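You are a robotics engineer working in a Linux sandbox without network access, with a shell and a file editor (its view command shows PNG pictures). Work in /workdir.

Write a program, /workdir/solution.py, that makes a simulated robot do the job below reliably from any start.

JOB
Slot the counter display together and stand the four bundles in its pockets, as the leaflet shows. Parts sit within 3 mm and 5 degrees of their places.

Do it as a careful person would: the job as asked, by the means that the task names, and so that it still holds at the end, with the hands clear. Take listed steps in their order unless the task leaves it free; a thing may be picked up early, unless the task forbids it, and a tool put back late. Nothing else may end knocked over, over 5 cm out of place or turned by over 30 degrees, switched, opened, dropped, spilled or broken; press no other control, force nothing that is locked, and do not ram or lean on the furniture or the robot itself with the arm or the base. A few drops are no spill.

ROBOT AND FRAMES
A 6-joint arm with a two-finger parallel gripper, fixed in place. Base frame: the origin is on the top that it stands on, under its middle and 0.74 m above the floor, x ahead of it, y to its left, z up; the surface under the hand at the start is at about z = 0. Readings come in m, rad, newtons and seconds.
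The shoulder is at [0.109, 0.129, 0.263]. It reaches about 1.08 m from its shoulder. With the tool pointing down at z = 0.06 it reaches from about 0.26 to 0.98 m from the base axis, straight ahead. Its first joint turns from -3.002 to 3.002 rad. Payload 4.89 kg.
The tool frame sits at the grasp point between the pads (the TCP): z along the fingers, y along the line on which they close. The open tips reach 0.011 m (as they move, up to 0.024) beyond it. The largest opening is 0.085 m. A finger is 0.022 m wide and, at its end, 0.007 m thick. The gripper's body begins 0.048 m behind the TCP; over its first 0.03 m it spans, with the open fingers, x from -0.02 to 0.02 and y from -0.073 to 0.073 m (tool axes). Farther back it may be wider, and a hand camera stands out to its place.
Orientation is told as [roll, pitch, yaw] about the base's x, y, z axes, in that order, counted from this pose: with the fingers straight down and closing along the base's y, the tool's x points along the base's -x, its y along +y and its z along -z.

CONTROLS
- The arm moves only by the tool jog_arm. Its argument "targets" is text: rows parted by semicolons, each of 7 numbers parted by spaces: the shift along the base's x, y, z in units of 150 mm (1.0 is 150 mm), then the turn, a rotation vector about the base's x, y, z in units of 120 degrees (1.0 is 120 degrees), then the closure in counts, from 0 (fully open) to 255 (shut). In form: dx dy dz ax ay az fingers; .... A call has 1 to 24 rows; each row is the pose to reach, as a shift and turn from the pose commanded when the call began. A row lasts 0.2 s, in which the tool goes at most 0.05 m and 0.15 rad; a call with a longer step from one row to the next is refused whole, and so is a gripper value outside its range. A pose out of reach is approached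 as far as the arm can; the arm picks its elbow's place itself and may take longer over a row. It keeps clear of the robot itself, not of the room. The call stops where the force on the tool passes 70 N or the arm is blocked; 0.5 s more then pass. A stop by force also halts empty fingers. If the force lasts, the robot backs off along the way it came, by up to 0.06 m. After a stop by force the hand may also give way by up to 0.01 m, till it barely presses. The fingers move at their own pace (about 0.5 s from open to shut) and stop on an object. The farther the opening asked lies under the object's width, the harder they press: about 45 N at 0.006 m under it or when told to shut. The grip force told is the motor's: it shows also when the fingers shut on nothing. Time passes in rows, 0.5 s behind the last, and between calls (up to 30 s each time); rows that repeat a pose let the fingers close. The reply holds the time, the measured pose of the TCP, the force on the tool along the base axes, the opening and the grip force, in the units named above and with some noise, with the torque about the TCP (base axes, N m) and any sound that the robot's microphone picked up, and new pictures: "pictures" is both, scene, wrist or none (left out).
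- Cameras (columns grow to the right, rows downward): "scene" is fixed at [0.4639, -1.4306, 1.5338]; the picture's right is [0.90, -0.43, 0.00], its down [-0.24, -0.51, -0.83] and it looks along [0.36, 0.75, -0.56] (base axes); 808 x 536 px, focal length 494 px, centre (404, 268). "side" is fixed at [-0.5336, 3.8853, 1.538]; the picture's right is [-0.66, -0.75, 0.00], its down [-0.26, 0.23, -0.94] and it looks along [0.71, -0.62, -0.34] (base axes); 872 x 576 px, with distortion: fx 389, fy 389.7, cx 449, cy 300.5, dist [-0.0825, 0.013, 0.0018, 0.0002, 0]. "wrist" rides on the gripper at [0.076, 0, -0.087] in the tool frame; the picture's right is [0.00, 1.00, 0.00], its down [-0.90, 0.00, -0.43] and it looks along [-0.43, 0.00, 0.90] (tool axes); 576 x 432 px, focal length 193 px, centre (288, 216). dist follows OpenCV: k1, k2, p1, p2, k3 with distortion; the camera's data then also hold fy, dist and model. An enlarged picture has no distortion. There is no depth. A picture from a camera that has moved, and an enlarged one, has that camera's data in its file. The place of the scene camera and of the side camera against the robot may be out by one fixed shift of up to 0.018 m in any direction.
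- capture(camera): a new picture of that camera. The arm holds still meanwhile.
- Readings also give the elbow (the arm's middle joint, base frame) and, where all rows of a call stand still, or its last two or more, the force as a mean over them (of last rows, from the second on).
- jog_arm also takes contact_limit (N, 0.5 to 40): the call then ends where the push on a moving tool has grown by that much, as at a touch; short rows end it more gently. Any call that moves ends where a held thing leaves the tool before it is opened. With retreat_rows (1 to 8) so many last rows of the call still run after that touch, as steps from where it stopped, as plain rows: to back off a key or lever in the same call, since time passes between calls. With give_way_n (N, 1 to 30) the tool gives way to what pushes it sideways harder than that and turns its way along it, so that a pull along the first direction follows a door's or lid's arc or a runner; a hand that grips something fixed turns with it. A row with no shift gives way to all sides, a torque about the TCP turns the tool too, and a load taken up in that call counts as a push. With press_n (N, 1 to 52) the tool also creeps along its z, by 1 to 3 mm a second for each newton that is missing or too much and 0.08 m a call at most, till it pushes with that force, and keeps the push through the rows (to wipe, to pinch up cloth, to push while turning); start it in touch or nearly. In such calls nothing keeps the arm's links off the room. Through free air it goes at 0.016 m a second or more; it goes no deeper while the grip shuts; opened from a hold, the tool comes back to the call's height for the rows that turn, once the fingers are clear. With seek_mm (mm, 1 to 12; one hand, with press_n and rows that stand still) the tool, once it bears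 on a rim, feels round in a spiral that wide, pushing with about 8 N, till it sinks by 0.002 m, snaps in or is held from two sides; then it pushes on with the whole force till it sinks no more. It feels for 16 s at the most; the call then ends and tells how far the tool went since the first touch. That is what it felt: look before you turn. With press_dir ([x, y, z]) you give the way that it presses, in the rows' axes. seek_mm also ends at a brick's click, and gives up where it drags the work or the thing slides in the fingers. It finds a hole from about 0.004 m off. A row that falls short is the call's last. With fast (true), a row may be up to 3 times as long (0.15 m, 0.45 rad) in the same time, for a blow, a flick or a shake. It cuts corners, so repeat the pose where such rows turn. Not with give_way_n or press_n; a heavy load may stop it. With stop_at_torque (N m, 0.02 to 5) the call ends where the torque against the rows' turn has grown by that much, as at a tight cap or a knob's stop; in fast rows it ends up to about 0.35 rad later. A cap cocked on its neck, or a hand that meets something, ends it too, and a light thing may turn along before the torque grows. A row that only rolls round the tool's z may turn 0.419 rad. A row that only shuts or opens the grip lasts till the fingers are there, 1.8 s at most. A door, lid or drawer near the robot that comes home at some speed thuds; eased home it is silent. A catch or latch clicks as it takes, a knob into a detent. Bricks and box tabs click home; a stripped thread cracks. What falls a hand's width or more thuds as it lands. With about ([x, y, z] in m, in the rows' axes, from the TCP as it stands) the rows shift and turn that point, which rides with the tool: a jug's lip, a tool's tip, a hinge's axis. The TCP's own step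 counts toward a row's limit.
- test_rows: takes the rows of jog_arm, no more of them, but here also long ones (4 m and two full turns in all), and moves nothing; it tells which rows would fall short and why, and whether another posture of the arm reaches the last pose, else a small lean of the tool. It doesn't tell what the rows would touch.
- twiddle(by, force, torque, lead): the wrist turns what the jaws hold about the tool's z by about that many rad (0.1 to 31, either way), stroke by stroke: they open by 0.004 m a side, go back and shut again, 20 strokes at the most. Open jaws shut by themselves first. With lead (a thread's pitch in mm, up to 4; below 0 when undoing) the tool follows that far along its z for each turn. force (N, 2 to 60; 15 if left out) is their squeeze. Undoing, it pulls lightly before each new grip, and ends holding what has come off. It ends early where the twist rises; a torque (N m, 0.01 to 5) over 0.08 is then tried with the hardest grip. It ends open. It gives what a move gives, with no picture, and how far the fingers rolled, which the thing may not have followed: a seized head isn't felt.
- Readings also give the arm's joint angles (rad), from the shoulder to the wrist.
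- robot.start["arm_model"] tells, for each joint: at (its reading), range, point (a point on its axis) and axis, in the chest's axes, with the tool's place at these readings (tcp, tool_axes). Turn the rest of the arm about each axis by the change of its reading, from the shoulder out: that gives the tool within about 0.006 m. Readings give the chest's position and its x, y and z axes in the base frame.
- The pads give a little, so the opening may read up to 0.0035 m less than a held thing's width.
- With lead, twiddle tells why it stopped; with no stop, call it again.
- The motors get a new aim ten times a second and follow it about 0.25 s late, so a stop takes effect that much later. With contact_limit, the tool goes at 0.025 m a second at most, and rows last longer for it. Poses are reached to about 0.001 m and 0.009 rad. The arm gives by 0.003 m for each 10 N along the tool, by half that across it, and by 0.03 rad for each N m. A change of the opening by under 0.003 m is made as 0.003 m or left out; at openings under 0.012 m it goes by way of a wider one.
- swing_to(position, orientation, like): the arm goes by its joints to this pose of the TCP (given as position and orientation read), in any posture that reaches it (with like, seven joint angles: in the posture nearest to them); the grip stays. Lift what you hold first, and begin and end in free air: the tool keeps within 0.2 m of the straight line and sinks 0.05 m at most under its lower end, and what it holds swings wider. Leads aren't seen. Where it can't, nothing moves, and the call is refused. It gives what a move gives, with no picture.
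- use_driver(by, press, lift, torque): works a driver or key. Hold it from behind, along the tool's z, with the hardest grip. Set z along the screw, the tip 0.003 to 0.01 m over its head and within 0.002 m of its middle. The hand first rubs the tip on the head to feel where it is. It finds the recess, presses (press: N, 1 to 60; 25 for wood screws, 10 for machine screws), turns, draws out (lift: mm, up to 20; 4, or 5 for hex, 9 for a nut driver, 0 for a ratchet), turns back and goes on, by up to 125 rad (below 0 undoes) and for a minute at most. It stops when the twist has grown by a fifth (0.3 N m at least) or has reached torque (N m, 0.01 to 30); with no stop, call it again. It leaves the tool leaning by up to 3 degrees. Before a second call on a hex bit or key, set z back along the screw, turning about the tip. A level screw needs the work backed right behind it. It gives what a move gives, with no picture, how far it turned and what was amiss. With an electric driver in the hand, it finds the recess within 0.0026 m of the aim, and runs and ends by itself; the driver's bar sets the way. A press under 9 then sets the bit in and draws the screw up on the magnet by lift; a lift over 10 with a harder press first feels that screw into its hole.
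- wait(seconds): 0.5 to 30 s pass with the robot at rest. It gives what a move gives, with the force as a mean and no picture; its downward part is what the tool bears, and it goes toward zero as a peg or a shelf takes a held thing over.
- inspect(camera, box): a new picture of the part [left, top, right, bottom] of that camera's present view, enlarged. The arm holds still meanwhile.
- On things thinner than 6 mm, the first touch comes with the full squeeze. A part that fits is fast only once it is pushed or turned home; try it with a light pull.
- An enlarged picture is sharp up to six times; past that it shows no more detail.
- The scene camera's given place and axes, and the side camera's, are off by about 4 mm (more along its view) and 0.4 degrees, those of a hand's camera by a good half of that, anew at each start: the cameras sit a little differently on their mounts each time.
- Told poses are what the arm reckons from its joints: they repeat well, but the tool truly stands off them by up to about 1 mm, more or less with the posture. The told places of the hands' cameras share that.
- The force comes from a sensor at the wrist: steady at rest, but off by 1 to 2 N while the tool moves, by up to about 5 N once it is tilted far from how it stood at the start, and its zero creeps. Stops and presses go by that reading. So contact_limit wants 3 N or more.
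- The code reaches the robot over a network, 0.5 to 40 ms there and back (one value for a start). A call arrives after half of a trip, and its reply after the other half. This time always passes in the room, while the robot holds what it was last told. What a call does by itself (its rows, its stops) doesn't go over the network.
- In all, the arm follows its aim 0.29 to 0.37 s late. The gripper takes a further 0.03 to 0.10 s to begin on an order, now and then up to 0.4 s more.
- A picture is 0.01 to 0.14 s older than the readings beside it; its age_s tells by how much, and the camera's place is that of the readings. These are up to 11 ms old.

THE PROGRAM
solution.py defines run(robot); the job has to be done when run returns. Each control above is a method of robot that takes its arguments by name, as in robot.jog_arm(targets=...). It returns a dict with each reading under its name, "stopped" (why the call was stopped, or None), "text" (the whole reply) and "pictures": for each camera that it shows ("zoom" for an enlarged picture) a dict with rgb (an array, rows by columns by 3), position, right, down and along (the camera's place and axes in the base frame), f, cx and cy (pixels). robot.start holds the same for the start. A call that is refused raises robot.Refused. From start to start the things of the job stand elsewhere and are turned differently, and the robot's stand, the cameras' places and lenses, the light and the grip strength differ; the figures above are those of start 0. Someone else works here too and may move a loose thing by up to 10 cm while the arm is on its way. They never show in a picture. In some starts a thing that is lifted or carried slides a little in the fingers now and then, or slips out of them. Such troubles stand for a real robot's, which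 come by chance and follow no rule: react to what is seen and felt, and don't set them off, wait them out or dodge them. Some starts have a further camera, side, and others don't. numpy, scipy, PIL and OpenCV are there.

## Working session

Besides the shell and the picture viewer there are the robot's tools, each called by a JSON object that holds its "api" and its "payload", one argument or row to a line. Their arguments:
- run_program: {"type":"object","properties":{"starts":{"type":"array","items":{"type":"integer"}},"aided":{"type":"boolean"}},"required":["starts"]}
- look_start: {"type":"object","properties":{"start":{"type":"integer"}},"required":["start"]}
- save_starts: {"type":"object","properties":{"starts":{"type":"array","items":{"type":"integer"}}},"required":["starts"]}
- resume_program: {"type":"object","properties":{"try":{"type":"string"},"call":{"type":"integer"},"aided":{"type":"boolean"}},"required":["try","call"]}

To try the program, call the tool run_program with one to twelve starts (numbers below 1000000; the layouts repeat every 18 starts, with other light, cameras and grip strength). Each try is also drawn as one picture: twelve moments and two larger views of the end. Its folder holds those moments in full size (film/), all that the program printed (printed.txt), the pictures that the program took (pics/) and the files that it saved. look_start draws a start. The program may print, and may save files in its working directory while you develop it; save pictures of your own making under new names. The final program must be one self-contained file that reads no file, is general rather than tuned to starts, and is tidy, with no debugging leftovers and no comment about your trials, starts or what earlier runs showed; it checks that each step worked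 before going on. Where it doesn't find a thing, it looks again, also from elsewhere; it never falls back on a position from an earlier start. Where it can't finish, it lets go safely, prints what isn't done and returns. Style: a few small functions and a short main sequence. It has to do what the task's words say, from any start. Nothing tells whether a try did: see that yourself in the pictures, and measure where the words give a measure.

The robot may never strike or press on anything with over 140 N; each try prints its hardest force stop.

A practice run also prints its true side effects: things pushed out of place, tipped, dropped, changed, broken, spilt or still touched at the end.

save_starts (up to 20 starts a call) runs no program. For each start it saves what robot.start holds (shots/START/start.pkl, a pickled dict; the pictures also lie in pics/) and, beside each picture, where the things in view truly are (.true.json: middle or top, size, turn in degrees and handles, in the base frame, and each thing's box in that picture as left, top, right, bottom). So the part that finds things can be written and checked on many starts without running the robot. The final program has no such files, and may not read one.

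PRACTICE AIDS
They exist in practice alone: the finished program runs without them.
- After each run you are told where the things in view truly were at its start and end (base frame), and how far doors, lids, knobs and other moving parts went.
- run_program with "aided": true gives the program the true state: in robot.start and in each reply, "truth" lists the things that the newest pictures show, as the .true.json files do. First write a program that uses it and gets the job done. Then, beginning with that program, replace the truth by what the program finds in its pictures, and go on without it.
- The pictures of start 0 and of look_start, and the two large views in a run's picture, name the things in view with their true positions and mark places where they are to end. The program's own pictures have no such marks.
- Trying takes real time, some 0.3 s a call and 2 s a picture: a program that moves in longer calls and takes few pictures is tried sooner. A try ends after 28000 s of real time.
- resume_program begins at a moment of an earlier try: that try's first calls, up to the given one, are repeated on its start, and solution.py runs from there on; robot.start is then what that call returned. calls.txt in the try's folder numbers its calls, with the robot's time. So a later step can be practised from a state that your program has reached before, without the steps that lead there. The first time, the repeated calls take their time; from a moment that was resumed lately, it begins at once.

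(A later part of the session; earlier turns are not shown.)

{"api": "run_program", "payload": {
  "starts": [30,34,36,38,39,40],
  "aided": true
}}

```text
start 30: the program ran to its end; ended at 607 s after 432 calls; force stops 0; side effects: none; picture: runs/017_start30/film.png
truly, at the start (base frame, m): display plinth middle [0.503, -0.56, 0.014], turned 23.0 degrees; side fin middle [0.257, -0.711, 0.069], turned 131.0 degrees; side fin middle [0.291, -0.682, 0.069], turned 131.0 degrees; side fin middle [0.325, -0.652, 0.069], turned 131.0 degrees; low wall middle [0.791, -0.434, 0.035], turned 51.0 degrees; middle wall middle [0.753, -0.402, 0.044], turned 51.0 degrees; high wall middle [0.714, -0.371, 0.053], turned 51.0 degrees; header card middle [0.675, -0.339, 0.065], turned 51.0 degrees; gift tag bundle middle [0.145, -0.821, 0.04], turned -89.0 degrees; gift tag bundle middle [0.339, -0.903, 0.04], turned -17.0 degrees; bookmark bundle middle [0.454, -0.767, 0.058], turned 178.0 degrees; bookmark bundle middle [0.216, -0.898, 0.058], turned -70.0 degrees; display leaflet middle [0.364, -0.312, 0.133], turned 35.0 degrees
truly, at the end (base frame, m): display plinth middle [0.503, -0.56, 0.014], turned 23.0 degrees; side fin middle [0.559, -0.533, 0.069], turned 113.0 degrees; side fin middle [0.503, -0.557, 0.069], turned 113.0 degrees; side fin middle [0.447, -0.581, 0.069], turned 113.0 degrees; low wall middle [0.52, -0.599, 0.053], turned -157.0 degrees; middle wall middle [0.507, -0.567, 0.062], turned 23.0 degrees; high wall middle [0.494, -0.536, 0.071], turned -157.0 degrees; header card middle [0.484, -0.512, 0.135], turned -157.0 degrees; gift tag bundle middle [0.484, -0.594, 0.068], turned 23.0 degrees; gift tag bundle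 middle [0.542, -0.571, 0.068], turned -157.0 degrees; bookmark bundle middle [0.473, -0.563, 0.086], turned -157.0 degrees; bookmark bundle middle [0.528, -0.538, 0.086], turned 24.0 degrees; display leaflet middle [0.364, -0.312, 0.133], turned 35.0 degrees; panel stand middle [0.292, -0.681, 0.013], turned 130.0 degrees; panel stand middle [0.733, -0.386, 0.013], turned 51.0 degrees
651s cpu 47; plan RLRL; T[205] the part slipped out of the fingers; The display is complete.

start 34: the program ran to its end; ended at 589 s after 415 calls; force stops 0; side effects: none; picture: runs/017_start34/film.png
truly, at the start (base frame, m): display plinth middle [0.563, -0.571, 0.014], turned 144.0 degrees; side fin middle [0.302, -0.706, 0.069], turned 153.0 degrees; side fin middle [0.323, -0.666, 0.069], turned 153.0 degrees; side fin middle [0.343, -0.626, 0.069], turned 153.0 degrees; low wall middle [0.744, -0.391, 0.035], turned 33.0 degrees; middle wall middle [0.717, -0.349, 0.044], turned 33.0 degrees; high wall middle [0.69, -0.307, 0.053], turned 33.0 degrees; header card middle [0.663, -0.265, 0.065], turned 33.0 degrees; gift tag bundle middle [0.751, -0.535, 0.04], turned -132.0 degrees; gift tag bundle middle [0.152, -0.692, 0.04], turned -109.0 degrees; bookmark bundle middle [0.241, -0.857, 0.058], turned 117.0 degrees; bookmark bundle middle [0.419, -0.445, 0.058], turned -30.0 degrees; display leaflet middle [0.322, -0.283, 0.133], turned 46.0 degrees; panel stand middle [0.323, -0.666, 0.013], turned 153.0 degrees
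truly, at the end (base frame, m): display plinth middle [0.563, -0.571, 0.014], turned 144.0 degrees; side fin middle [0.513, -0.538, 0.069], turned -126.0 degrees; side fin middle [0.562, -0.574, 0.069], turned -126.0 degrees; side fin middle [0.611, -0.61, 0.069], turned -126.0 degrees; low wall middle [0.588, -0.537, 0.053], turned -36.0 degrees; middle wall middle [0.568, -0.565, 0.063], turned -36.0 degrees; high wall middle [0.548, -0.592, 0.071], turned -36.0 degrees; header card middle [0.533, -0.614, 0.135], turned -36.0 degrees; gift tag bundle middle [0.603, -0.568, 0.068], turned 144.0 degrees; gift tag bundle middle [0.553, -0.532, 0.068], turned 144.0 degrees; bookmark bundle middle [0.583, -0.596, 0.086], turned 145.0 degrees; bookmark bundle middle [0.534, -0.561, 0.086], turned -36.0 degrees; panel stand middle [0.704, -0.329, 0.013], turned 33.0 degrees; display leaflet middle [0.322, -0.283, 0.133], turned 46.0 degrees; panel stand middle [0.323, -0.665, 0.013], turned 153.0 degrees
609s cpu 47; plan RLRL; The display is complete.

start 36: the program ran to its end; ended at 510 s after 352 calls; force stops 0; side effects: none; picture: runs/017_start36/film.png
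truly, at the start (base frame, m): display plinth middle [0.536, -0.051, 0.014], turned -169.0 degrees; side fin middle [0.838, -0.134, 0.069], turned -95.0 degrees; side fin middle [0.794, -0.13, 0.069], turned -95.0 degrees; side fin middle [0.749, -0.125, 0.069], turned -95.0 degrees; low wall middle [0.323, -0.095, 0.035], turned 179.0 degrees; middle wall middle [0.323, -0.145, 0.044], turned 179.0 degrees; high wall middle [0.322, -0.195, 0.053], turned 179.0 degrees; header card middle [0.322, -0.245, 0.065], turned 179.0 degrees; gift tag bundle middle [0.959, -0.105, 0.04], turned 153.0 degrees; gift tag bundle middle [0.846, -0.014, 0.04], turned -120.0 degrees; bookmark bundle middle [0.927, -0.171, 0.058], turned 164.0 degrees; bookmark bundle middle [0.718, 0.011, 0.058], turned -35.0 degrees; display leaflet middle [0.576, -0.436, 0.133], turned -169.0 degrees; panel stand middle [0.322, -0.17, 0.013], turned 179.0 degrees
truly, at the end (base frame, m): display plinth middle [0.536, -0.051, 0.014], turned -169.0 degrees; side fin middle [0.478, -0.065, 0.069], turned -79.0 degrees; side fin middle [0.537, -0.054, 0.069], turned -79.0 degrees; side fin middle [0.597, -0.042, 0.069], turned -79.0 degrees; low wall middle [0.528, -0.01, 0.053], turned 11.0 degrees; middle wall middle [0.535, -0.043, 0.062], turned 11.0 degrees; high wall middle [0.541, -0.076, 0.071], turned 11.0 degrees; header card middle [0.322, -0.246, 0.065], turned 179.0 degrees; gift tag bundle middle [0.959, -0.105, 0.04], turned 153.0 degrees; gift tag bundle middle [0.896, -0.039, 0.013], turned -118.0 degrees; bookmark bundle middle [0.568, -0.053, 0.086], turned -169.0 degrees; bookmark bundle middle [0.509, -0.066, 0.086], turned 11.0 degrees
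540s cpu 54; plan RLRL; T[340] the part slipped out of the fingers; F[351] pink tags; T[351] there is no way to grip the pink tags; Stopped: there is no way to grip the pink tags.; Not in place: header card, pink tags, yellow tags

start 38: the program ran to its end; ended at 524 s after 363 calls; force stops 0; side effects: none; picture: runs/017_start38/film.png
truly, at the start (base frame, m): display plinth middle [0.47, -0.455, 0.014], turned -38.0 degrees; side fin middle [0.264, -0.597, 0.069], turned 159.0 degrees; side fin middle [0.28, -0.555, 0.069], turned 159.0 degrees; side fin middle [0.297, -0.514, 0.069], turned 159.0 degrees; low wall middle [0.745, -0.271, 0.035], turned 53.0 degrees; middle wall middle [0.705, -0.241, 0.044], turned 53.0 degrees; high wall middle [0.664, -0.211, 0.053], turned 53.0 degrees; header card middle [0.624, -0.181, 0.065], turned 53.0 degrees; gift tag bundle middle [0.511, -0.706, 0.04], turned -130.0 degrees; gift tag bundle middle [0.337, -0.775, 0.04], turned -160.0 degrees; bookmark bundle middle [0.372, -0.677, 0.058], turned 114.0 degrees; bookmark bundle middle [0.628, -0.386, 0.058], turned 112.0 degrees; card box middle [-0.063, -0.516, 0.018], turned 53.0 degrees; panel stand middle [0.28, -0.555, 0.013], turned 159.0 degrees
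truly, at the end (base frame, m): display plinth middle [0.47, -0.455, 0.014], turned -38.0 degrees; side fin middle [0.52, -0.49, 0.069], turned 52.0 degrees; side fin middle [0.472, -0.453, 0.069], turned 52.0 degrees; side fin middle [0.424, -0.416, 0.069], turned 52.0 degrees; low wall middle [0.444, -0.489, 0.053], turned -38.0 degrees; middle wall middle [0.465, -0.462, 0.062], turned -38.0 degrees; high wall middle [0.486, -0.435, 0.071], turned -38.0 degrees; header card middle [0.624, -0.181, 0.065], turned 54.0 degrees; gift tag bundle middle [0.511, -0.706, 0.04], turned -130.0 degrees; gift tag bundle middle [0.393, -0.715, 0.013], turned 179.0 degrees; bookmark bundle middle [0.451, -0.43, 0.086], turned 142.0 degrees; bookmark bundle middle [0.499, -0.467, 0.086], turned 142.0 degrees
543s cpu 46; plan RLRL; T[351] the part slipped out of the fingers; F[362] pink tags; T[362] there is no way to grip the pink tags; Stopped: there is no way to grip the pink tags.; Not in place: header card, pink tags, yellow tags

start 39: the program ran to its end; ended at 673 s after 474 calls; force stops 0; side effects: none; picture: runs/017_start39/film.png
truly, at the start (base frame, m): display plinth middle [0.395, -0.573, 0.014], turned -60.0 degrees; side fin middle [0.186, -0.721, 0.069], turned 122.0 degrees; side fin middle [0.225, -0.697, 0.069], turned 122.0 degrees; side fin middle [0.263, -0.674, 0.069], turned 122.0 degrees; low wall middle [0.764, -0.431, 0.035], turned 49.0 degrees; middle wall middle [0.726, -0.398, 0.044], turned 49.0 degrees; high wall middle [0.688, -0.365, 0.053], turned 49.0 degrees; header card middle [0.651, -0.333, 0.065], turned 49.0 degrees; gift tag bundle middle [0.56, -0.492, 0.04], turned -177.0 degrees; gift tag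 bundle middle [0.286, -0.919, 0.04], turned 113.0 degrees; bookmark bundle middle [0.181, -0.84, 0.058], turned 34.0 degrees; bookmark bundle middle [0.317, -0.83, 0.058], turned 128.0 degrees; display leaflet middle [0.252, -0.374, 0.133], turned 47.0 degrees; panel stand middle [0.707, -0.382, 0.013], turned 49.0 degrees
truly, at the end (base frame, m): display plinth middle [0.395, -0.573, 0.014], turned -60.0 degrees; side fin middle [0.428, -0.625, 0.069], turned 30.0 degrees; side fin middle [0.397, -0.572, 0.069], turned 30.0 degrees; side fin middle [0.367, -0.52, 0.069], turned 30.0 degrees; low wall middle [0.358, -0.594, 0.053], turned -60.0 degrees; middle wall middle [0.388, -0.578, 0.062], turned -60.0 degrees; high wall middle [0.417, -0.561, 0.071], turned -60.0 degrees; header card middle [0.44, -0.548, 0.135], turned -60.0 degrees; gift tag bundle middle [0.358, -0.56, 0.068], turned 120.0 degrees; gift tag bundle middle [0.389, -0.613, 0.068], turned 120.0 degrees; bookmark bundle middle [0.387, -0.543, 0.086], turned 120.0 degrees; bookmark bundle middle [0.417, -0.596, 0.086], turned 120.0 degrees; display leaflet middle [0.252, -0.374, 0.133], turned 47.0 degrees; panel stand middle [0.707, -0.382, 0.013], turned 49.0 degrees; panel stand middle [0.225, -0.697, 0.013], turned 122.0 degrees
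689s cpu 51; plan RLRL; T[92] the part slipped out of the fingers; The display is complete.

start 40: the program ran to its end; ended at 550 s after 361 calls; force stops 0; side effects: none; picture: runs/017_start40/film.png
truly, at the start (base frame, m): display plinth middle [0.519, -0.471, 0.014], turned -69.0 degrees; side fin middle [0.288, -0.6, 0.069], turned 138.0 degrees; side fin middle [0.318, -0.567, 0.069], turned 138.0 degrees; side fin middle [0.348, -0.533, 0.069], turned 138.0 degrees; low wall middle [0.734, -0.349, 0.035], turned 17.0 degrees; middle wall middle [0.72, -0.302, 0.044], turned 17.0 degrees; high wall middle [0.705, -0.254, 0.053], turned 17.0 degrees; header card middle [0.69, -0.206, 0.065], turned 17.0 degrees; gift tag bundle middle [0.649, -0.57, 0.04], turned -178.0 degrees; gift tag bundle middle [0.501, -0.792, 0.04], turned 118.0 degrees; bookmark bundle middle [0.427, -0.744, 0.058], turned 13.0 degrees; bookmark bundle middle [0.608, -0.645, 0.058], turned 35.0 degrees; display leaflet middle [0.259, -0.309, 0.133], turned 49.0 degrees; panel stand middle [0.318, -0.567, 0.013], turned 138.0 degrees; panel stand middle [0.712, -0.278, 0.013], turned 17.0 degrees
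truly, at the end (base frame, m): display plinth middle [0.519, -0.471, 0.014], turned -69.0 degrees; side fin middle [0.544, -0.527, 0.069], turned 21.0 degrees; side fin middle [0.522, -0.47, 0.069], turned 21.0 degrees; side fin middle [0.5, -0.414, 0.069], turned 21.0 degrees; low wall middle [0.48, -0.487, 0.053], turned -69.0 degrees; middle wall middle [0.512, -0.474, 0.062], turned -69.0 degrees; high wall middle [0.544, -0.462, 0.072], turned -69.0 degrees; header card middle [0.69, -0.206, 0.065], turned 17.0 degrees; gift tag bundle middle [0.649, -0.57, 0.04], turned -178.0 degrees; gift tag bundle middle [0.476, -0.636, 0.025], turned 43.0 degrees; bookmark bundle middle [0.516, -0.441, 0.086], turned -69.0 degrees; bookmark bundle middle [0.539, -0.496, 0.086], turned 111.0 degrees
577s cpu 49; plan RLRL; T[349] the part slipped out of the fingers; F[360] pink tags; T[360] there is no way to grip the pink tags; Stopped: there is no way to grip the pink tags.; Not in place: header card, pink tags, yellow tags
```

```bash
cd /workdir && ls && wc -l src/*.py dev/*.py && cat src/a_geometry.py src/c_arm.py
```

```text
dev
pics
runs
shots
solution.py
src
start0
v
  234 src/a_geometry.py
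  271 src/b_vision.py
  136 src/c_arm.py
  213 src/d_scene.py
   94 src/e_plan.py
  235 src/f_job.py
   36 dev/base.py
   43 dev/e1.py
   24 dev/e2.py
   34 dev/e3.py
   39 dev/e4.py
   63 dev/hooks.py
   16 dev/lean.py
   34 dev/m1.py
   33 dev/off.py
   27 dev/rec.py
   17 dev/slides.py
   12 dev/st.py
    6 dev/sub.py
   20 dev/t1.py
   28 dev/t10.py
   14 dev/t2.py
   10 dev/t3.py
   15 dev/t4.py
   19 dev/t5.py
   18 dev/t6.py
   20 dev/t7.py
   27 dev/t8.py
   28 dev/t9.py
   21 dev/u.py
 1787 total
"""Slot the counter display together and stand the four bundles in its pockets.

The hand camera finds every thing by fitting a model of it to its pictures. Each part is
measured again in the fingers, lined up with the display, lowered by feel and checked.
Lengths are in metres, angles in radians, and poses are 4 x 4 matrices in the base frame.
"""
import itertools
from collections import namedtuple
from dataclasses import dataclass, field

import cv2
import numpy as np
from scipy import ndimage
from scipy.spatial import ConvexHull, KDTree
from scipy.spatial.transform import Rotation


class Trouble(Exception):
    """A step did not work."""


# ---------------------------------------------------------------- poses

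def pose(x=0.0, y=0.0, z=0.0, rx=0.0, ry=0.0, rz=0.0):
    """The pose with this position and rotation vector."""
    T = np.eye(4)
    T[:3, :3] = cv2.Rodrigues(np.array([rx, ry, rz], float))[0]
    T[:3, 3] = x, y, z
    return T


def offset(A, B):
    """Position and rotation vector of pose B in the frame of pose A."""
    T = inv(A) @ B
    return np.r_[T[:3, 3], Rotation.from_matrix(T[:3, :3]).as_rotvec()]


def apply(T, points):
    return np.asarray(points) @ T[:3, :3].T + T[:3, 3]


def raised(T, height):
    return pose(z=height) @ T


def footprint(T):
    """The level pose on the table under a pose."""
    return pose(*T[:2, 3], rz=np.arctan2(T[1, 0], T[0, 0]))


def wrap(angle):
    return (angle + np.pi) % (2 * np.pi) - np.pi


def lattice(*axes):
    """Every combination of the given values, one to a row."""
    return np.stack(np.meshgrid(*axes, indexing="ij"), -1).reshape(-1, len(axes)).astype(float)


def spread(half, count):
    return np.linspace(-half, half, count)


inv = np.linalg.inv
norm = np.linalg.norm


# ---------------------------------------------------------------- models of the things

@dataclass
class Shape:
    """Convex solids, points along the visible edges with their directions, and coloured points."""
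    solids: list = field(default_factory=list)
    edges: np.ndarray = field(default_factory=lambda: np.zeros((0, 3)))
    tangents: np.ndarray = field(default_factory=lambda: np.zeros((0, 3)))
    skin: np.ndarray = field(default_factory=lambda: np.zeros((0, 3)))
    colours: np.ndarray = field(default_factory=lambda: np.zeros(0, str))

    def __add__(self, other):
        return Shape(self.solids + other.solids, np.r_[self.edges, other.edges],
                     np.r_[self.tangents, other.tangents], np.r_[self.skin, other.skin],
                     np.concatenate([self.colours, other.colours]))

    def at(self, T):
        return Shape([planes @ inv(T) for planes in self.solids], apply(T, self.edges),
                     self.tangents @ T[:3, :3].T, apply(T, self.skin), self.colours)


def solid(corners):
    return Shape(solids=[np.unique(ConvexHull(corners).equations.round(7), axis=0)])


def paint(colour, points):
    return Shape(skin=np.array(points), colours=np.full(len(points), colour))


def lines(*chains, pitch=0.004):
    """Visible edges along chains of corners."""
    shape = Shape()
    for chain in chains:
        for a, b in itertools.pairwise(np.array(chain, float)):
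            count = max(3, round(norm(b - a) / pitch))
            shape += Shape(edges=np.linspace(a, b, count + 2)[1:-1],
                           tangents=np.tile((b - a) / norm(b - a), (count, 1)))
    return shape


def ring(x, y, z):
    return [(-x, -y, z), (x, -y, z), (x, y, z), (-x, y, z), (-x, -y, z)]


def block(x, y, height, pitch=0.004):
    """A box with half sides x and y that stands on the origin."""
    posts = [[(a, b, 0), (a, b, height)] for a in (-x, x) for b in (-y, y)]
    return (solid(lattice([-x, x], [-y, y], [0, height]))
            + lines(ring(x, y, 0), ring(x, y, height), *posts, pitch=pitch))


HALF, PRINT = 0.002, 0.00005                # half the thickness of a panel, and its printed facing
FLOOR, DECK = 0.010, 0.028                  # heights of a slot's floor and of the plinth's top
FIN_SLOTS = (-0.061, 0.0, 0.061)            # across the plinth
WALL_SLOTS = (-0.045, -0.011, 0.023, 0.049)  # along a fin, from its low end


def fin_top(x):
    return 0.088 + x / 2


def plinth_shape():
    return (block(0.09, 0.073, DECK).at(pose(y=-0.003)) + lines([(-0.09, -0.07, DECK), (0.09, -0.07, DECK)])
            + paint("blue", lattice([-0.08, -0.04, -0.02, 0.02, 0.04, 0.08], spread(0.06, 5), [DECK]))
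            + paint("yellow", lattice(spread(0.08, 15), [-0.073], [DECK])))


def fin_shape():
    shape = solid([(x, y, z) for x in (-0.06, 0.06) for y in (-HALF, HALF) for z in (0, fin_top(x))])
    ends = [-0.06] + [x + side for x in WALL_SLOTS for side in (-0.0048, 0.0048)] + [0.06]
    for a, b in zip(ends[::2], ends[1::2]):
        shape += lines([(x, y, fin_top(x)) for x, y in ((a, -HALF), (b, -HALF), (b, HALF), (a, HALF), (a, -HALF))])
    for x in (-0.06, 0.06):
        shape += lines([(x, -HALF, fin_top(x)), (x, -HALF, 0.004), (x, HALF, 0.004), (x, HALF, fin_top(x))])
    shape += lines(*[[(-0.06, y, z), (0.06, y, z)] for y in (-HALF, HALF) for z in (0.028, 0.033)], pitch=0.008)
    teeth = (-0.055, -0.028, 0.006, 0.036, 0.057)
    return shape + paint("card", [(x, y, fin_top(x) - drop) for x in teeth
                                  for y, drop in ((0, 0), (-HALF, 0.008), (HALF, 0.008), (-HALF, 0.02), (HALF, 0.02))])


def wall_shape(height, colour):
    ends = lines(*[[(x, -0.0014, z), (x, 0.0014, z)] for x in (-0.085, 0.085) for z in (0, height)], pitch=0.0003)
    return (block(0.085, HALF + PRINT, height) + ends + paint("card", lattice(spread(0.08, 17), [0], [height]))
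            + paint(colour, lattice(spread(0.0665, 8), [-HALF, HALF], [height - 0.004, height - 0.02, 0.024])))


def bundle_shape(height, colour, band):
    levels = height * np.array([0.1, 0.22, 0.36, 0.94])     # clear of the band and the print
    return (block(0.025, 0.013, height, 0.003) + lines(*[ring(0.025, 0.013, z) for z in band + spread(0.0112, 2)])
            + paint(colour, lattice(spread(0.02, 5), spread(0.008, 3), [height]))
            + paint(colour, lattice([-0.016, -0.012, 0.012, 0.016], [-0.013, 0.013], levels))
            + paint(colour, lattice([-0.025, 0.025], [-0.007, 0.007], levels)))


def stand_shape(x, y):
    return block(x, y, 0.026) + paint("brown", lattice(spread(x - 0.008, 5), spread(y - 0.008, 6), [0.026]))


SHEET = pose(0, -0.0965, 0.006, rx=np.pi / 3)   # the leaflet's face: origin at the middle of its foot
PLAN = SHEET @ pose(0.1005, 0.0445)             # the middle of its drawing "from above"
PLAN_SCALE = 0.47


def leaflet_shape():
    rows = [[(-0.201, y, 0), (0.201, y, 0)] for y in (0.007, 0.094, 0.182, 0.269)]
    columns = [[(x, y, 0), (x, 0.269, 0)] for x, y in zip(spread(0.201, 5), (0.007, 0.094, 0.007, 0.094, 0.007))]
    outline = np.array(ring(0.21, 0.15, 0)) + (0, 0.15, 0)
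    face = (lines(outline, *rows, *columns, pitch=0.015)
            + paint("paper", lattice([-0.19, -0.16, -0.04, -0.01, 0.02, 0.17, 0.19], [0.02, 0.045, 0.07], [0]))
            + paint("paper", lattice([-0.193, -0.108, -0.008, 0.093, 0.193], [0.105, 0.14, 0.19], [0])))
    plan = lines(ring(0.0423, 0.0343, 0)) + paint("navy", lattice([-0.036, -0.02, -0.01, 0.01, 0.02, 0.036],
                                                                  [-0.026, 0.018, 0.03], [0]))
    body = solid(np.r_[apply(SHEET, outline), lattice([-0.21, 0.21], [-0.0965, 0.0965], [0])])
    return body + face.at(SHEET) + plan.at(PLAN)


FINS = ("first fin", "second fin", "third fin")
WALLS = {"low wall": (0.050, "red"), "middle wall": (0.068, "teal"),
         "high wall": (0.086, "orange"), "header card": (0.110, "navy")}
BOOKMARKS = {"purple bookmarks": (0.115, "purple", 0.0693), "green bookmarks": (0.115, "green", 0.0693)}
TAGS = {"pink tags": (0.080, "pink", 0.0446), "yellow tags": (0.080, "yellow", 0.0446)}
BUNDLES = BOOKMARKS | TAGS
SLOTS = {name: lines(ring(0.0025, 0.0605, DECK)).at(pose(x)) for name, x in zip(FINS, FIN_SLOTS)}
SHAPES = {"plinth": plinth_shape(), "leaflet": leaflet_shape(),
          "fin stand": stand_shape(0.065, 0.07), "wall stand": stand_shape(0.095, 0.1),
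          **{name: fin_shape() for name in FINS},
          **{name: wall_shape(*kind) for name, kind in WALLS.items()},
          **{name: bundle_shape(*kind) for name, kind in BUNDLES.items()}}


def finger_reach(opening):
    """How far the finger tips stand beyond the TCP."""
    return np.sqrt(0.0575 ** 2 - (opening / 2 - 0.0057) ** 2) - 0.033


def hand_corners(opening):
    """The corners of the convex pieces of the gripper, in the tool frame."""
    y, tip = opening / 2, finger_reach(opening)
    pad = [(y, tip), (y + 0.007, tip), (y + 0.007, tip - 0.0375), (y, tip - 0.0375)]
    finger = [(y + 0.007, tip - 0.005), (y + 0.015, tip - 0.01), (y + 0.015, tip - 0.0375), (y + 0.007, tip - 0.0375)]
    knuckle = [(y + 0.001, tip - 0.0375), (y + 0.009, tip - 0.028), (y + 0.032, tip - 0.047),
               (y + 0.032, tip - 0.056), (0.068, -0.07), (0.068, -0.09), (0.03, -0.09)]
    link = [(y + 0.002, tip - 0.04), (y + 0.014, tip - 0.04), (0.03, -0.075), (0.005, -0.075)]
    pieces = [np.array([(x, side * a, b) for x in (-width, width) for a, b in outline])
              for outline, width in ((pad, 0.011), (finger, 0.011), (knuckle, 0.014), (link, 0.0185))
              for side in (-1, 1)]
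    return pieces + [lattice([-0.03, 0.03], [-0.04, 0.04], [-0.07, -0.085]),
                     lattice([-0.038, 0.038], [-0.045, 0.045], [-0.085, -0.2])]


def hidden(eye, points, solids, skin=0.0003):
    """Which points a solid covers, seen from the eye."""
    covered = np.zeros(len(points), bool)
    for planes in solids:
        a = planes[:, :3] @ eye + planes[:, 3] + skin
        b = points @ planes[:, :3].T + planes[:, 3] + skin
        cut = a / np.where(a == b, -1e-12, a - b)
        covered |= np.where(b < a, cut, 0).max(1, initial=0) < np.where(b < a, 1, cut).min(1, initial=1)
    return covered


def distance(points, solids):
    """A lower bound of each point's distance to the nearest solid; negative inside."""
    return np.min([(points @ planes[:, :3].T + planes[:, 3]).max(1) for planes in solids]
                  + [np.ones(len(points))], axis=0)


# ---------------------------------------------------------------- the arm

DOWN = pose(ry=np.pi)       # the tool's axes with the fingers straight down
WIDE = 0.085                # the largest opening
MAX_TURN = 1.93             # of the first joint, short of the robot's own body
MAX_TWIST = 2.85            # of the last joint, with a margin
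LINK_RADII = np.repeat([0.052, 0.042], [20, 25])

Posture = namedtuple("Posture", "spare turn twist links")


class Arm:
    """Moves the tool, works the fingers and takes pictures."""

    def __init__(self, robot):
        self.robot, self.readings = robot, robot.start
        self.opening = WIDE
        self.hold = 0.0     # the width of what the fingers hold
        self.lens = robot.start["pictures"]["wrist"]
        self.bracket = inv(self.tool) @ camera_pose(self.lens)
        self.mount = np.eye(4)
        self.wood = wood_shade([self.lens["rgb"]])
        model = robot.start["arm_model"]
        point, axis, tcp = np.array(model["point"]), np.array(model["axis"]), np.array(model["tcp"])
        self.root = point[0] + robot.start["chest position"]
        self.upper, self.fore = (norm(np.cross(point[b] - point[a], axis[1])) for a, b in ((1, 3), (3, 4)))
        self.aside = (point[5] - point[0]) @ axis[1]
        self.neck, self.hand = abs((tcp - point[5]) @ axis[5:7].T)

    @property
    def tool(self):
        return pose(*self.readings["position"], *Rotation.from_euler("xyz", self.readings["orientation"]).as_rotvec()) @ DOWN

    def posture(self, T):
        """For a tool pose: the reach to spare, the first and the last joint's angle and points along the links."""
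        centre = T[:3, 3] - self.hand * T[:3, 2] - self.root
        turn = np.arctan2(centre[1], centre[0]) - np.arcsin(min(self.aside / norm(centre[:2]), 1))
        left = np.array([-np.sin(turn), np.cos(turn), 0])
        ahead = np.cross(T[:3, 2], left) / norm(np.cross(T[:3, 2], left))
        wrist = centre - self.neck * ahead - self.aside * left
        span = norm(wrist)
        along = min((span ** 2 + self.upper ** 2 - self.fore ** 2) / (2 * span), self.upper)
        elbow = (along * wrist + np.sqrt(self.upper ** 2 - along ** 2) * np.cross(wrist, left)) / span
        links = np.r_[np.linspace(0, elbow, 20) + self.aside * left, np.linspace(elbow, wrist, 20),
                      np.linspace(wrist, wrist + self.aside * left, 4), [centre]]
        twist = np.arctan2(T[:3, 1] @ ahead, -T[:3, 0] @ ahead)
        return Posture(self.upper + self.fore - 0.012 - span, turn, twist, links + self.root)

    def reaches(self, T):
        spare, turn, twist, links = self.posture(T)
        return spare >= 0 and abs(turn) < MAX_TURN and abs(twist) < MAX_TWIST and norm((links[-1] - self.root)[:2]) > 0.22

    def drawn_in(self, T):
        """The pose, moved toward the robot as far as its reach demands."""
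        inward = (self.root - T[:3, 3])[:2]
        for _ in range(100):
            if self.posture(T).spare < 0:
                T = pose(*0.004 * inward / norm(inward)) @ T
            else:
                break
        return T

    def line(self, A, B, step=0.035):
        """Poses from A to B, a row apart, turning the way that the last joint can."""
        yaw = np.arctan2(np.cross(A[:3, 1], B[:3, 1])[2], A[:2, 1] @ B[:2, 1])
        (ax, ay), (bx, by) = A[:2, 3] - self.root[:2], B[:2, 3] - self.root[:2]
        due = wrap(np.arctan2(by, bx) - np.arctan2(ay, ax)) - (self.posture(B).twist - self.posture(A).twist)
        yaw = due + wrap(yaw - due)
        lean = offset(pose(rz=yaw) @ A, B)[3:]
        count = int(max(norm(B[:3, 3] - A[:3, 3]) / step, (abs(yaw) + norm(lean)) / 0.14)) + 1
        path = []
        for share in np.linspace(0, 1, count + 1)[1:]:
            T = pose(rz=share * yaw) @ A @ pose(0, 0, 0, *share * lean)
            T[:3, 3] = A[:3, 3] + share * (B[:3, 3] - A[:3, 3])
            path.append(T)
        return path

    def jog(self, path, **options):
        """Go through the poses; tells whether nothing stopped the arm."""
        for first in range(0, len(path), 24):
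            origin, poses = path[first - 1] if first else self.tool, path[first:first + 24]
            rows = [np.r_[(T[:3, 3] - origin[:3, 3]) / 0.15,
                          Rotation.from_matrix(T[:3, :3] @ origin[:3, :3].T).as_rotvec(degrees=True) / 120]
                    for T in poses]
            closure = round(255 * (1 - self.opening / WIDE))
            text = "; ".join(" ".join(f"{value:.6f}" for value in row) + f" {closure}" for row in rows)
            try:
                self.note(self.robot.jog_arm(targets=text, **options))
            except self.robot.Refused as refusal:
                raise Trouble(f"a move was refused ({refusal})") from refusal
            short = "out of reach" in self.readings["text"] and norm((self.tool - poses[-1])[:, 3]) > 0.004
            if self.readings["stopped"] or short:
                return False
        return True

    def note(self, readings):
        self.readings = readings
        if self.hold and not self.grips(self.hold):
            self.hold = 0.0
            raise Trouble("the part slipped out of the fingers")

    def grips(self, width):
        return max(width - 0.0045, 0.001) < self.readings["opening"] < width + 0.003

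    def move(self, T, step=0.035, **options):
        return self.jog(self.line(self.tool, T, step), **options)

    def rise(self, height, step=0.02, **options):
        return self.jog([self.drawn_in(T) if height > 0.03 else T
                         for T in self.line(self.tool, raised(self.tool, height), step)], **options)

    def fingers(self, opening):
        if opening != self.opening:
            self.opening, self.hold = opening, 0.0
            self.jog([self.tool] * 3)

    def rest(self):
        self.note(self.robot.wait(seconds=0.5))

    def view(self, box):
        """An enlarged picture of this part of the hand camera's field."""
        picture = self.robot.inspect(camera="wrist", box=[int(side) for side in box])["pictures"]["zoom"]
        hand = [solid(apply(self.tool, piece)).solids[0] for piece in hand_corners(self.readings["opening"])]
        return View(picture, self.mount, self.wood, hand)

    def look(self, points, strips=1):
        """Pictures that together frame these points, as far as the gripper leaves the field free."""
        wide = View(self.lens, self.mount, self.wood, [])
        uv = wide.pixels(points, self.tool @ self.bracket @ self.mount)
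        limit, least = wide.size * (1, 0.8), wide.size / 12
        low, high = np.clip([uv.min(0) - 8, uv.max(0) + 8], 0, limit)
        half = np.maximum((high - low) / (2, 2 * strips), least)
        middles = [np.clip(low + (high - low) * (0.5, (k + 0.5) / strips), half, limit - half) for k in range(strips)]
        return [self.view([*(middle - half), *(middle + half)]) for middle in middles]
```

```bash
cd /workdir && cat src/d_scene.py src/e_plan.py
```

```text
# ---------------------------------------------------------------- what stands where

TELLTALES = {"leaflet": ["paper"], "plinth": ["blue"], "wall stand": ["brown", "red", "teal", "orange"],
             "fin stand": ["brown", "card"], **{name: [colour] for name, (_, colour, _) in BUNDLES.items()}}


class Scene:
    """The things on the table: each has a pose on the table or on whatever carries it."""

    def __init__(self, arm):
        self.arm = arm
        self.places = {name: ("fin stand", pose(0, y, FLOOR)) for name, y in zip(FINS, spread(0.045, 3))}
        self.places |= {name: ("wall stand", pose(0, y, FLOOR)) for name, y in zip(WALLS, spread(0.075, 4))}
        self.overview = []
        self.handled = set()
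        self.just_found = None

    def pose(self, name):
        if name in ("table", "hand", "unknown"):
            return self.arm.tool if name == "hand" else np.eye(4)
        carrier, T = self.places[name]
        return self.pose(carrier) @ T

    def carrier(self, name):
        return self.places[name][0] if name in self.places else None

    def set(self, name, T, carrier="table"):
        self.places[name] = carrier, inv(self.pose(carrier)) @ T

    def lose(self, name):
        """Keep only where a part was last seen."""
        self.places[name] = "unknown", self.pose(name)

    def shape(self, name, without=None):
        """A thing with all that it carries, in its own frame."""
        return sum((self.shape(part, without).at(T) for part, (carrier, T) in self.places.items()
                    if carrier == name and part != without), SHAPES.get(name, Shape()))

    def model(self, name):
        """The shape by which a thing is measured. Parts on the plinth may lean, so they only count as cover."""
        if name != "plinth":
            return self.shape(name)
        empty = [slot for fin, slot in SLOTS.items() if self.carrier(fin) != name]
        return sum(empty, SHAPES[name] + Shape(self.shape(name).solids))

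    def solids(self, without=None):
        """All that stands on the table or hangs in the fingers."""
        return self.shape("table", without).solids + self.shape("hand", without).at(self.arm.tool).solids

    def look(self, name, strips=1):
        return self.arm.look(self.shape(name).at(self.pose(name)).edges, strips)

    def clearance(self, path, opening, without=None, load=None):
        """The least gap that the arm, the hand and its load keep from the things along a path."""
        things = self.shape("table", without)
        pieces = hand_corners(opening) + [lattice([0.03, 0.1], [-0.03, 0.03], [-0.075, -0.13])]
        hand = sum(map(solid, pieces), load or Shape())
        corners = np.vstack(pieces + [hand.edges[::3]])
        gaps, tree = [1.0], KDTree(things.edges)
        for T in path:
            near = apply(inv(T), things.edges[norm(things.edges - T[:3, 3], axis=1) < 0.22])
            gaps += [distance(near, hand.solids).min(initial=1), distance(apply(T, corners), things.solids).min(),
                     min(tree.query(self.arm.posture(T).links)[0] - LINK_RADII), apply(T, corners)[:, 2].min() + 0.002]
        return min(gaps)


def travel(scene, goal):
    """Take the tool to a pose, passing above everything on the way."""
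    arm, start = scene.arm, scene.arm.tool
    lowest = 0.19 if norm(goal[:2, 3] - start[:2, 3]) > 0.03 else 0.0
    for height in np.arange(max(start[2, 3], goal[2, 3], lowest), 0.65, 0.02):
        up, over = (raised(T, height - T[2, 3]) for T in (start, goal))
        across = [arm.drawn_in(T) for T in arm.line(up, over)]
        if scene.clearance([up] + across, arm.readings["opening"], load=scene.shape("hand")) > 0.018:
            break
    ends = [[arm.drawn_in(T) for T in arm.line(A, B, 0.025)] for A, B in ((start, up), (over, goal))]
    if not arm.jog(ends[0] + across + ends[1]):
        raise Trouble("the arm was stopped on its way")
    arm.rest()


def bearing_of(scene, T):
    x, y = T[:2, 3] - scene.arm.root[:2]
    return np.arctan2(y, x)


def survey(scene, bearing, stations):
    """Add wide pictures to the overview, from high stations given by their turn from a bearing and their radius."""
    arm = scene.arm
    height, width = arm.lens["rgb"].shape[:2]
    for turn, radius in stations:
        angle = np.clip(np.clip(bearing, -1.1, 1.1) + turn, -1.45, 1.45)
        travel(scene, pose(*arm.root[:2], rz=angle) @ pose(radius, 0, 0.5, ry=-0.12) @ DOWN)
        view = arm.view([0.2 * width, 0, 0.8 * width, 0.6 * height])
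        view.hand += scene.shape("hand").at(arm.tool).solids
        scene.overview.append(view)
    arm.wood = wood_shade([view.rgb for view in scene.overview])


def rests(scene, name):
    """The ways in which a thing may rest on the table; a bundle that was handled may have fallen over."""
    if name not in BUNDLES or name not in scene.handled:
        return [np.eye(4)]
    half = BUNDLES[name][0] / 2
    return [np.eye(4), pose(0, half, 0.013, rx=np.pi / 2), pose(-half, 0, 0.025, ry=np.pi / 2)]


def identify(scene, name):
    """Find a thing on the table in the overview; tells whether it shows there."""
    views, others = scene.overview, scene.shape("table", name).solids
    for view in views:
        view.wood, view.cache = scene.arm.wood, {}
    (score, T), rest = max(((detect(views, scene.shape(name).at(rest), TELLTALES[name], others), rest)
                            for rest in rests(scene, name)), key=lambda result: result[0][0])
    T, _, share = fit(views, scene.model(name).at(rest), T, ON_TABLE, others, 0.004)
    if score > 0.52 and share > 0.6:
        scene.set(name, T @ rest)
        return True
    return False


def find(scene, names, bearing):
    """Find these things, looking from ever more stations round a bearing until all are found."""
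    rounds = [[(0.3, 0.58), (0.0, 0.66), (-0.3, 0.58)], [(-0.6, 0.42), (0.0, 0.36), (0.6, 0.42)],
              [(0.8, 0.62), (0.4, 0.7), (-0.4, 0.7), (-0.8, 0.62)], [(turn, 0.52) for turn in (-1.7, -1.2, 1.2, 1.7)]]
    for stations in rounds:
        survey(scene, bearing, stations)
        names = [name for name in names if not identify(scene, name)]
        if not names:
            return
    raise Trouble("not found: " + ", ".join(names))


def look_for(scene, name):
    """Find a thing anew, beginning round where it was last seen."""
    scene.overview, scene.just_found = [], name
    find(scene, [name], bearing_of(scene, scene.pose(name)))


def confirm(scene, name, views):
    """Measure a thing on the table from near and tell whether it stands where it was; if not, find it again."""
    before, others = footprint(scene.pose(name)), scene.solids(name)
    rest = inv(before) @ scene.pose(name)
    shape = scene.model(name).at(rest)
    score, T = search(views, shape, before, (0.009, 0.009, 0, 0, 0, 0.12), 0.0015, others)
    T, _, share = fit(views, shape, T, ON_TABLE, others)
    shift = norm(apply(T, shape.edges) - apply(before, shape.edges), axis=1).mean()
    least, leeway = (1.0, 0.006) if scene.just_found == name else (1.35, 0.003)
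    if score + share > least and shift < leeway:
        scene.set(name, T @ rest)
        scene.just_found = None
        return True
    look_for(scene, name)
    return False


def correct_mount(scene, views, correction):
    scene.arm.mount = scene.arm.mount @ correction
    for view in views + scene.overview:
        view.camera = view.camera @ correction


def calibrate(scene):
    """Work out how the camera sits on the hand from views of the plinth from all sides."""
    arm, shape = scene.arm, scene.model("plinth")
    for _ in range(3):
        T, others, views = scene.pose("plinth"), scene.solids("plinth"), []
        stations = filter(arm.reaches, [T @ pose(rz=k * np.pi / 2 + 0.2) @ pose(0.01, 0, 0.17) @ DOWN for k in range(4)])
        stations = sorted(stations, key=lambda station: arm.posture(station).twist)
        for station in stations + [raised(stations[-1], 0.15)]:
            travel(scene, station)
            views += scene.look("plinth")
        places = [search([view], shape, T, (0.024, 0.024, 0.009, 0, 0, 0), 0.004, others)[1][:3, 3] for view in views]
        terms = np.vstack([np.c_[np.eye(3, 2), -view.camera[:3, :3]] for view in views])
        (x, y, *shift), misfit = np.linalg.lstsq(terms, np.ravel(places), rcond=None)[:2]
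        if misfit.sum() < 0.01 ** 2:
            T[:2, 3] = x, y
            correct_mount(scene, views, pose(*shift))
            T, correction, share = fit(views, shape, T, ON_TABLE, others, 0.002, (0.003,) * 3 + (0.005,) * 3)
            if share > 0.85:
                correct_mount(scene, views, correction)
                return scene.set("plinth", T)
        scene.overview = []
        find(scene, ["plinth"], bearing_of(scene, T))
    raise Trouble("the hand camera could not be calibrated")


def explore(scene):
    """Find the leaflet and the plinth, calibrate the camera on the plinth, then find the other things."""
    bearing = bearing_of(scene, scene.arm.tool)
    survey(scene, bearing, [(-0.3, 0.4), (0.3, 0.4)])
    find(scene, ["leaflet", "plinth"], bearing)
    calibrate(scene)
    bearing = bearing_of(scene, scene.pose("plinth"))
    survey(scene, bearing, [(-0.5, 0.62)])
    find(scene, list(TELLTALES), bearing)


def read_leaflet(scene):
    """Each part's pose on the plinth, in the leaflet's order; its plan gives the bundles' pockets."""
    goals = {name: pose(x, 0, FLOOR, rz=np.pi / 2) for name, x in zip(FINS, FIN_SLOTS)}
    goals |= {name: pose(0, y, DECK) for name, y in reversed(list(zip(WALLS, WALL_SLOTS[:3])))}
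    plan = scene.pose("leaflet") @ PLAN
    for names, y in ((list(BOOKMARKS), 0.006), (list(TAGS), -0.028)):
        def shown(name, x):
            patch = apply(plan, PLAN_SCALE * lattice(x + spread(0.016, 5), y + 0.003 + spread(0.006, 3), [0]))
            return sum(view.read(BUNDLES[name][1], view.pixels(patch)[None])[0] @ view.sees(patch)
                       for view in scene.overview)
        x = max((0.0305, -0.0305), key=lambda x: shown(names[0], x) + shown(names[1], -x))
        goals |= {names[0]: pose(x, y, DECK), names[1]: pose(-x, y, DECK)}
    return goals | {"header card": pose(0, WALL_SLOTS[3], 0.08)}


# ---------------------------------------------------------------- choosing a grip

@dataclass
class Grip:
    tool: np.ndarray    # the tool's pose in the part's frame
    width: float
    cost: float = 0.0

    @property
    def approach(self):
        return self.width + (0.018 if self.width > 0.01 else 0.012)

    @property
    def release(self):
        return self.width + (0.004 if self.width > 0.01 else 0.009)


def grips(name):
    """The ways to take a standing part."""
    for yaw in (0, np.pi):
        if name in FINS:
            yield Grip(pose(0.006, 0, 0.08, rz=yaw) @ DOWN, 2 * HALF, yaw / 6)
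        elif name in WALLS:
            height = WALLS[name][0]
            yield Grip(pose(rz=yaw) @ pose(-0.021, 0, height + (0.004 if height < 0.08 else -0.004)) @ DOWN, 2 * HALF)
        else:
            height = BUNDLES[name][0]
            depth = 0.015 if height < 0.1 else 0.024
            for (turn, width), lean in itertools.product(((0, 0.026), (np.pi / 2, 0.05)), spread(1.0, 9)):
                yield Grip(pose(0, 0, height - depth + 0.005, rz=yaw + turn) @ DOWN @ pose(ry=lean)
                           @ pose(z=0.005 - finger_reach(width)), width, 3 * abs(lean) + turn / 3)


def effort(scene, name, T, opening, room):
    """How awkward it is to come down to this tool pose and to rise from it; infinite if it can't be done."""
    arm = scene.arm
    if not (arm.reaches(T) and arm.reaches(raised(T, 0.1))):
        return np.inf
    gap = scene.clearance([raised(T, height) for height in (0, 0.03, 0.07)], opening, name)
    cramped = max(0.32 - norm(T[:2, 3] - arm.root[:2]), 0)
    return np.inf if gap < room else 150 * max(0.012 - gap, 0) + 0.1 * abs(arm.posture(T).twist) + 30 * cramped


def standoff(scene, name, grip, T):
    """How far above its place a bundle has to be let go, as the fingers have no room beside its neighbour."""
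    heights = np.arange(0, 0.0125, 0.002) if name in BUNDLES else [0.0]
    return next((height for height in heights
                 if scene.clearance([raised(T @ grip.tool, height)], grip.release, name) > 0.0005), heights[-1])


def twins(name, T):
    """The poses in which a part looks the same."""
    return [T] if name in FINS else [T, T @ pose(rz=np.pi)]


def free_spots(scene, name):
    """Poses on bare table, near the part and well within reach, where it can be set down."""
    here, things = scene.pose(name)[:3, 3], scene.shape("table", name)
    spots = lattice(here[0] + spread(0.36, 25), here[1] + spread(0.36, 25), [0.01])
    radius = norm(spots[:, :2] - scene.arm.root[:2], axis=1)
    costs = (norm(spots - here, axis=1) + 8 * np.maximum(0.09 - distance(spots, things.solids), 0)
             + 8 * np.maximum(abs(radius - 0.58) - 0.24, 0))
    for x, y, _ in spots[np.argsort(costs)]:
        if bare_table(scene.overview, np.r_[circle(x, y, 0.02), circle(x, y, 0.05)], things.solids) > 0.9:
            return [pose(x, y, rz=yaw) for yaw in np.radians(np.arange(0, 360, 45))]
    return []


def best_grip(scene, name, choices, poses):
    """The easiest of these grips that serves both where the part is and at one of these poses, with that pose."""
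    best = np.inf, None, None
    for grip in sorted(choices, key=lambda grip: grip.cost):
        cost = grip.cost
        if cost < best[0]:
            cost += effort(scene, name, scene.pose(name) @ grip.tool, grip.approach, 0.003)
        for T in poses:
            if cost < best[0] and scene.arm.reaches(T @ grip.tool):
                height = standoff(scene, name, grip, T)
                total = cost + 100 * height + effort(scene, name, raised(T @ grip.tool, height), grip.release, 0.0)
                best = min(best, (total, grip, T), key=lambda option: option[0])
    return best[1:]


def plan(scene, name, choices, goal):
    """The grip for the part's next move and where it goes: onto the plinth, else to a handier spot on the table."""
    grip, T = best_grip(scene, name, choices, twins(name, scene.pose("plinth") @ goal))
    if grip:
        return grip, ("plinth", inv(scene.pose("plinth")) @ T)
    grip, T = best_grip(scene, name, choices, free_spots(scene, name) if name in BUNDLES else [])
    if grip:
        return grip, ("table", T)
    raise Trouble(f"there is no way to grip the {name}")
```

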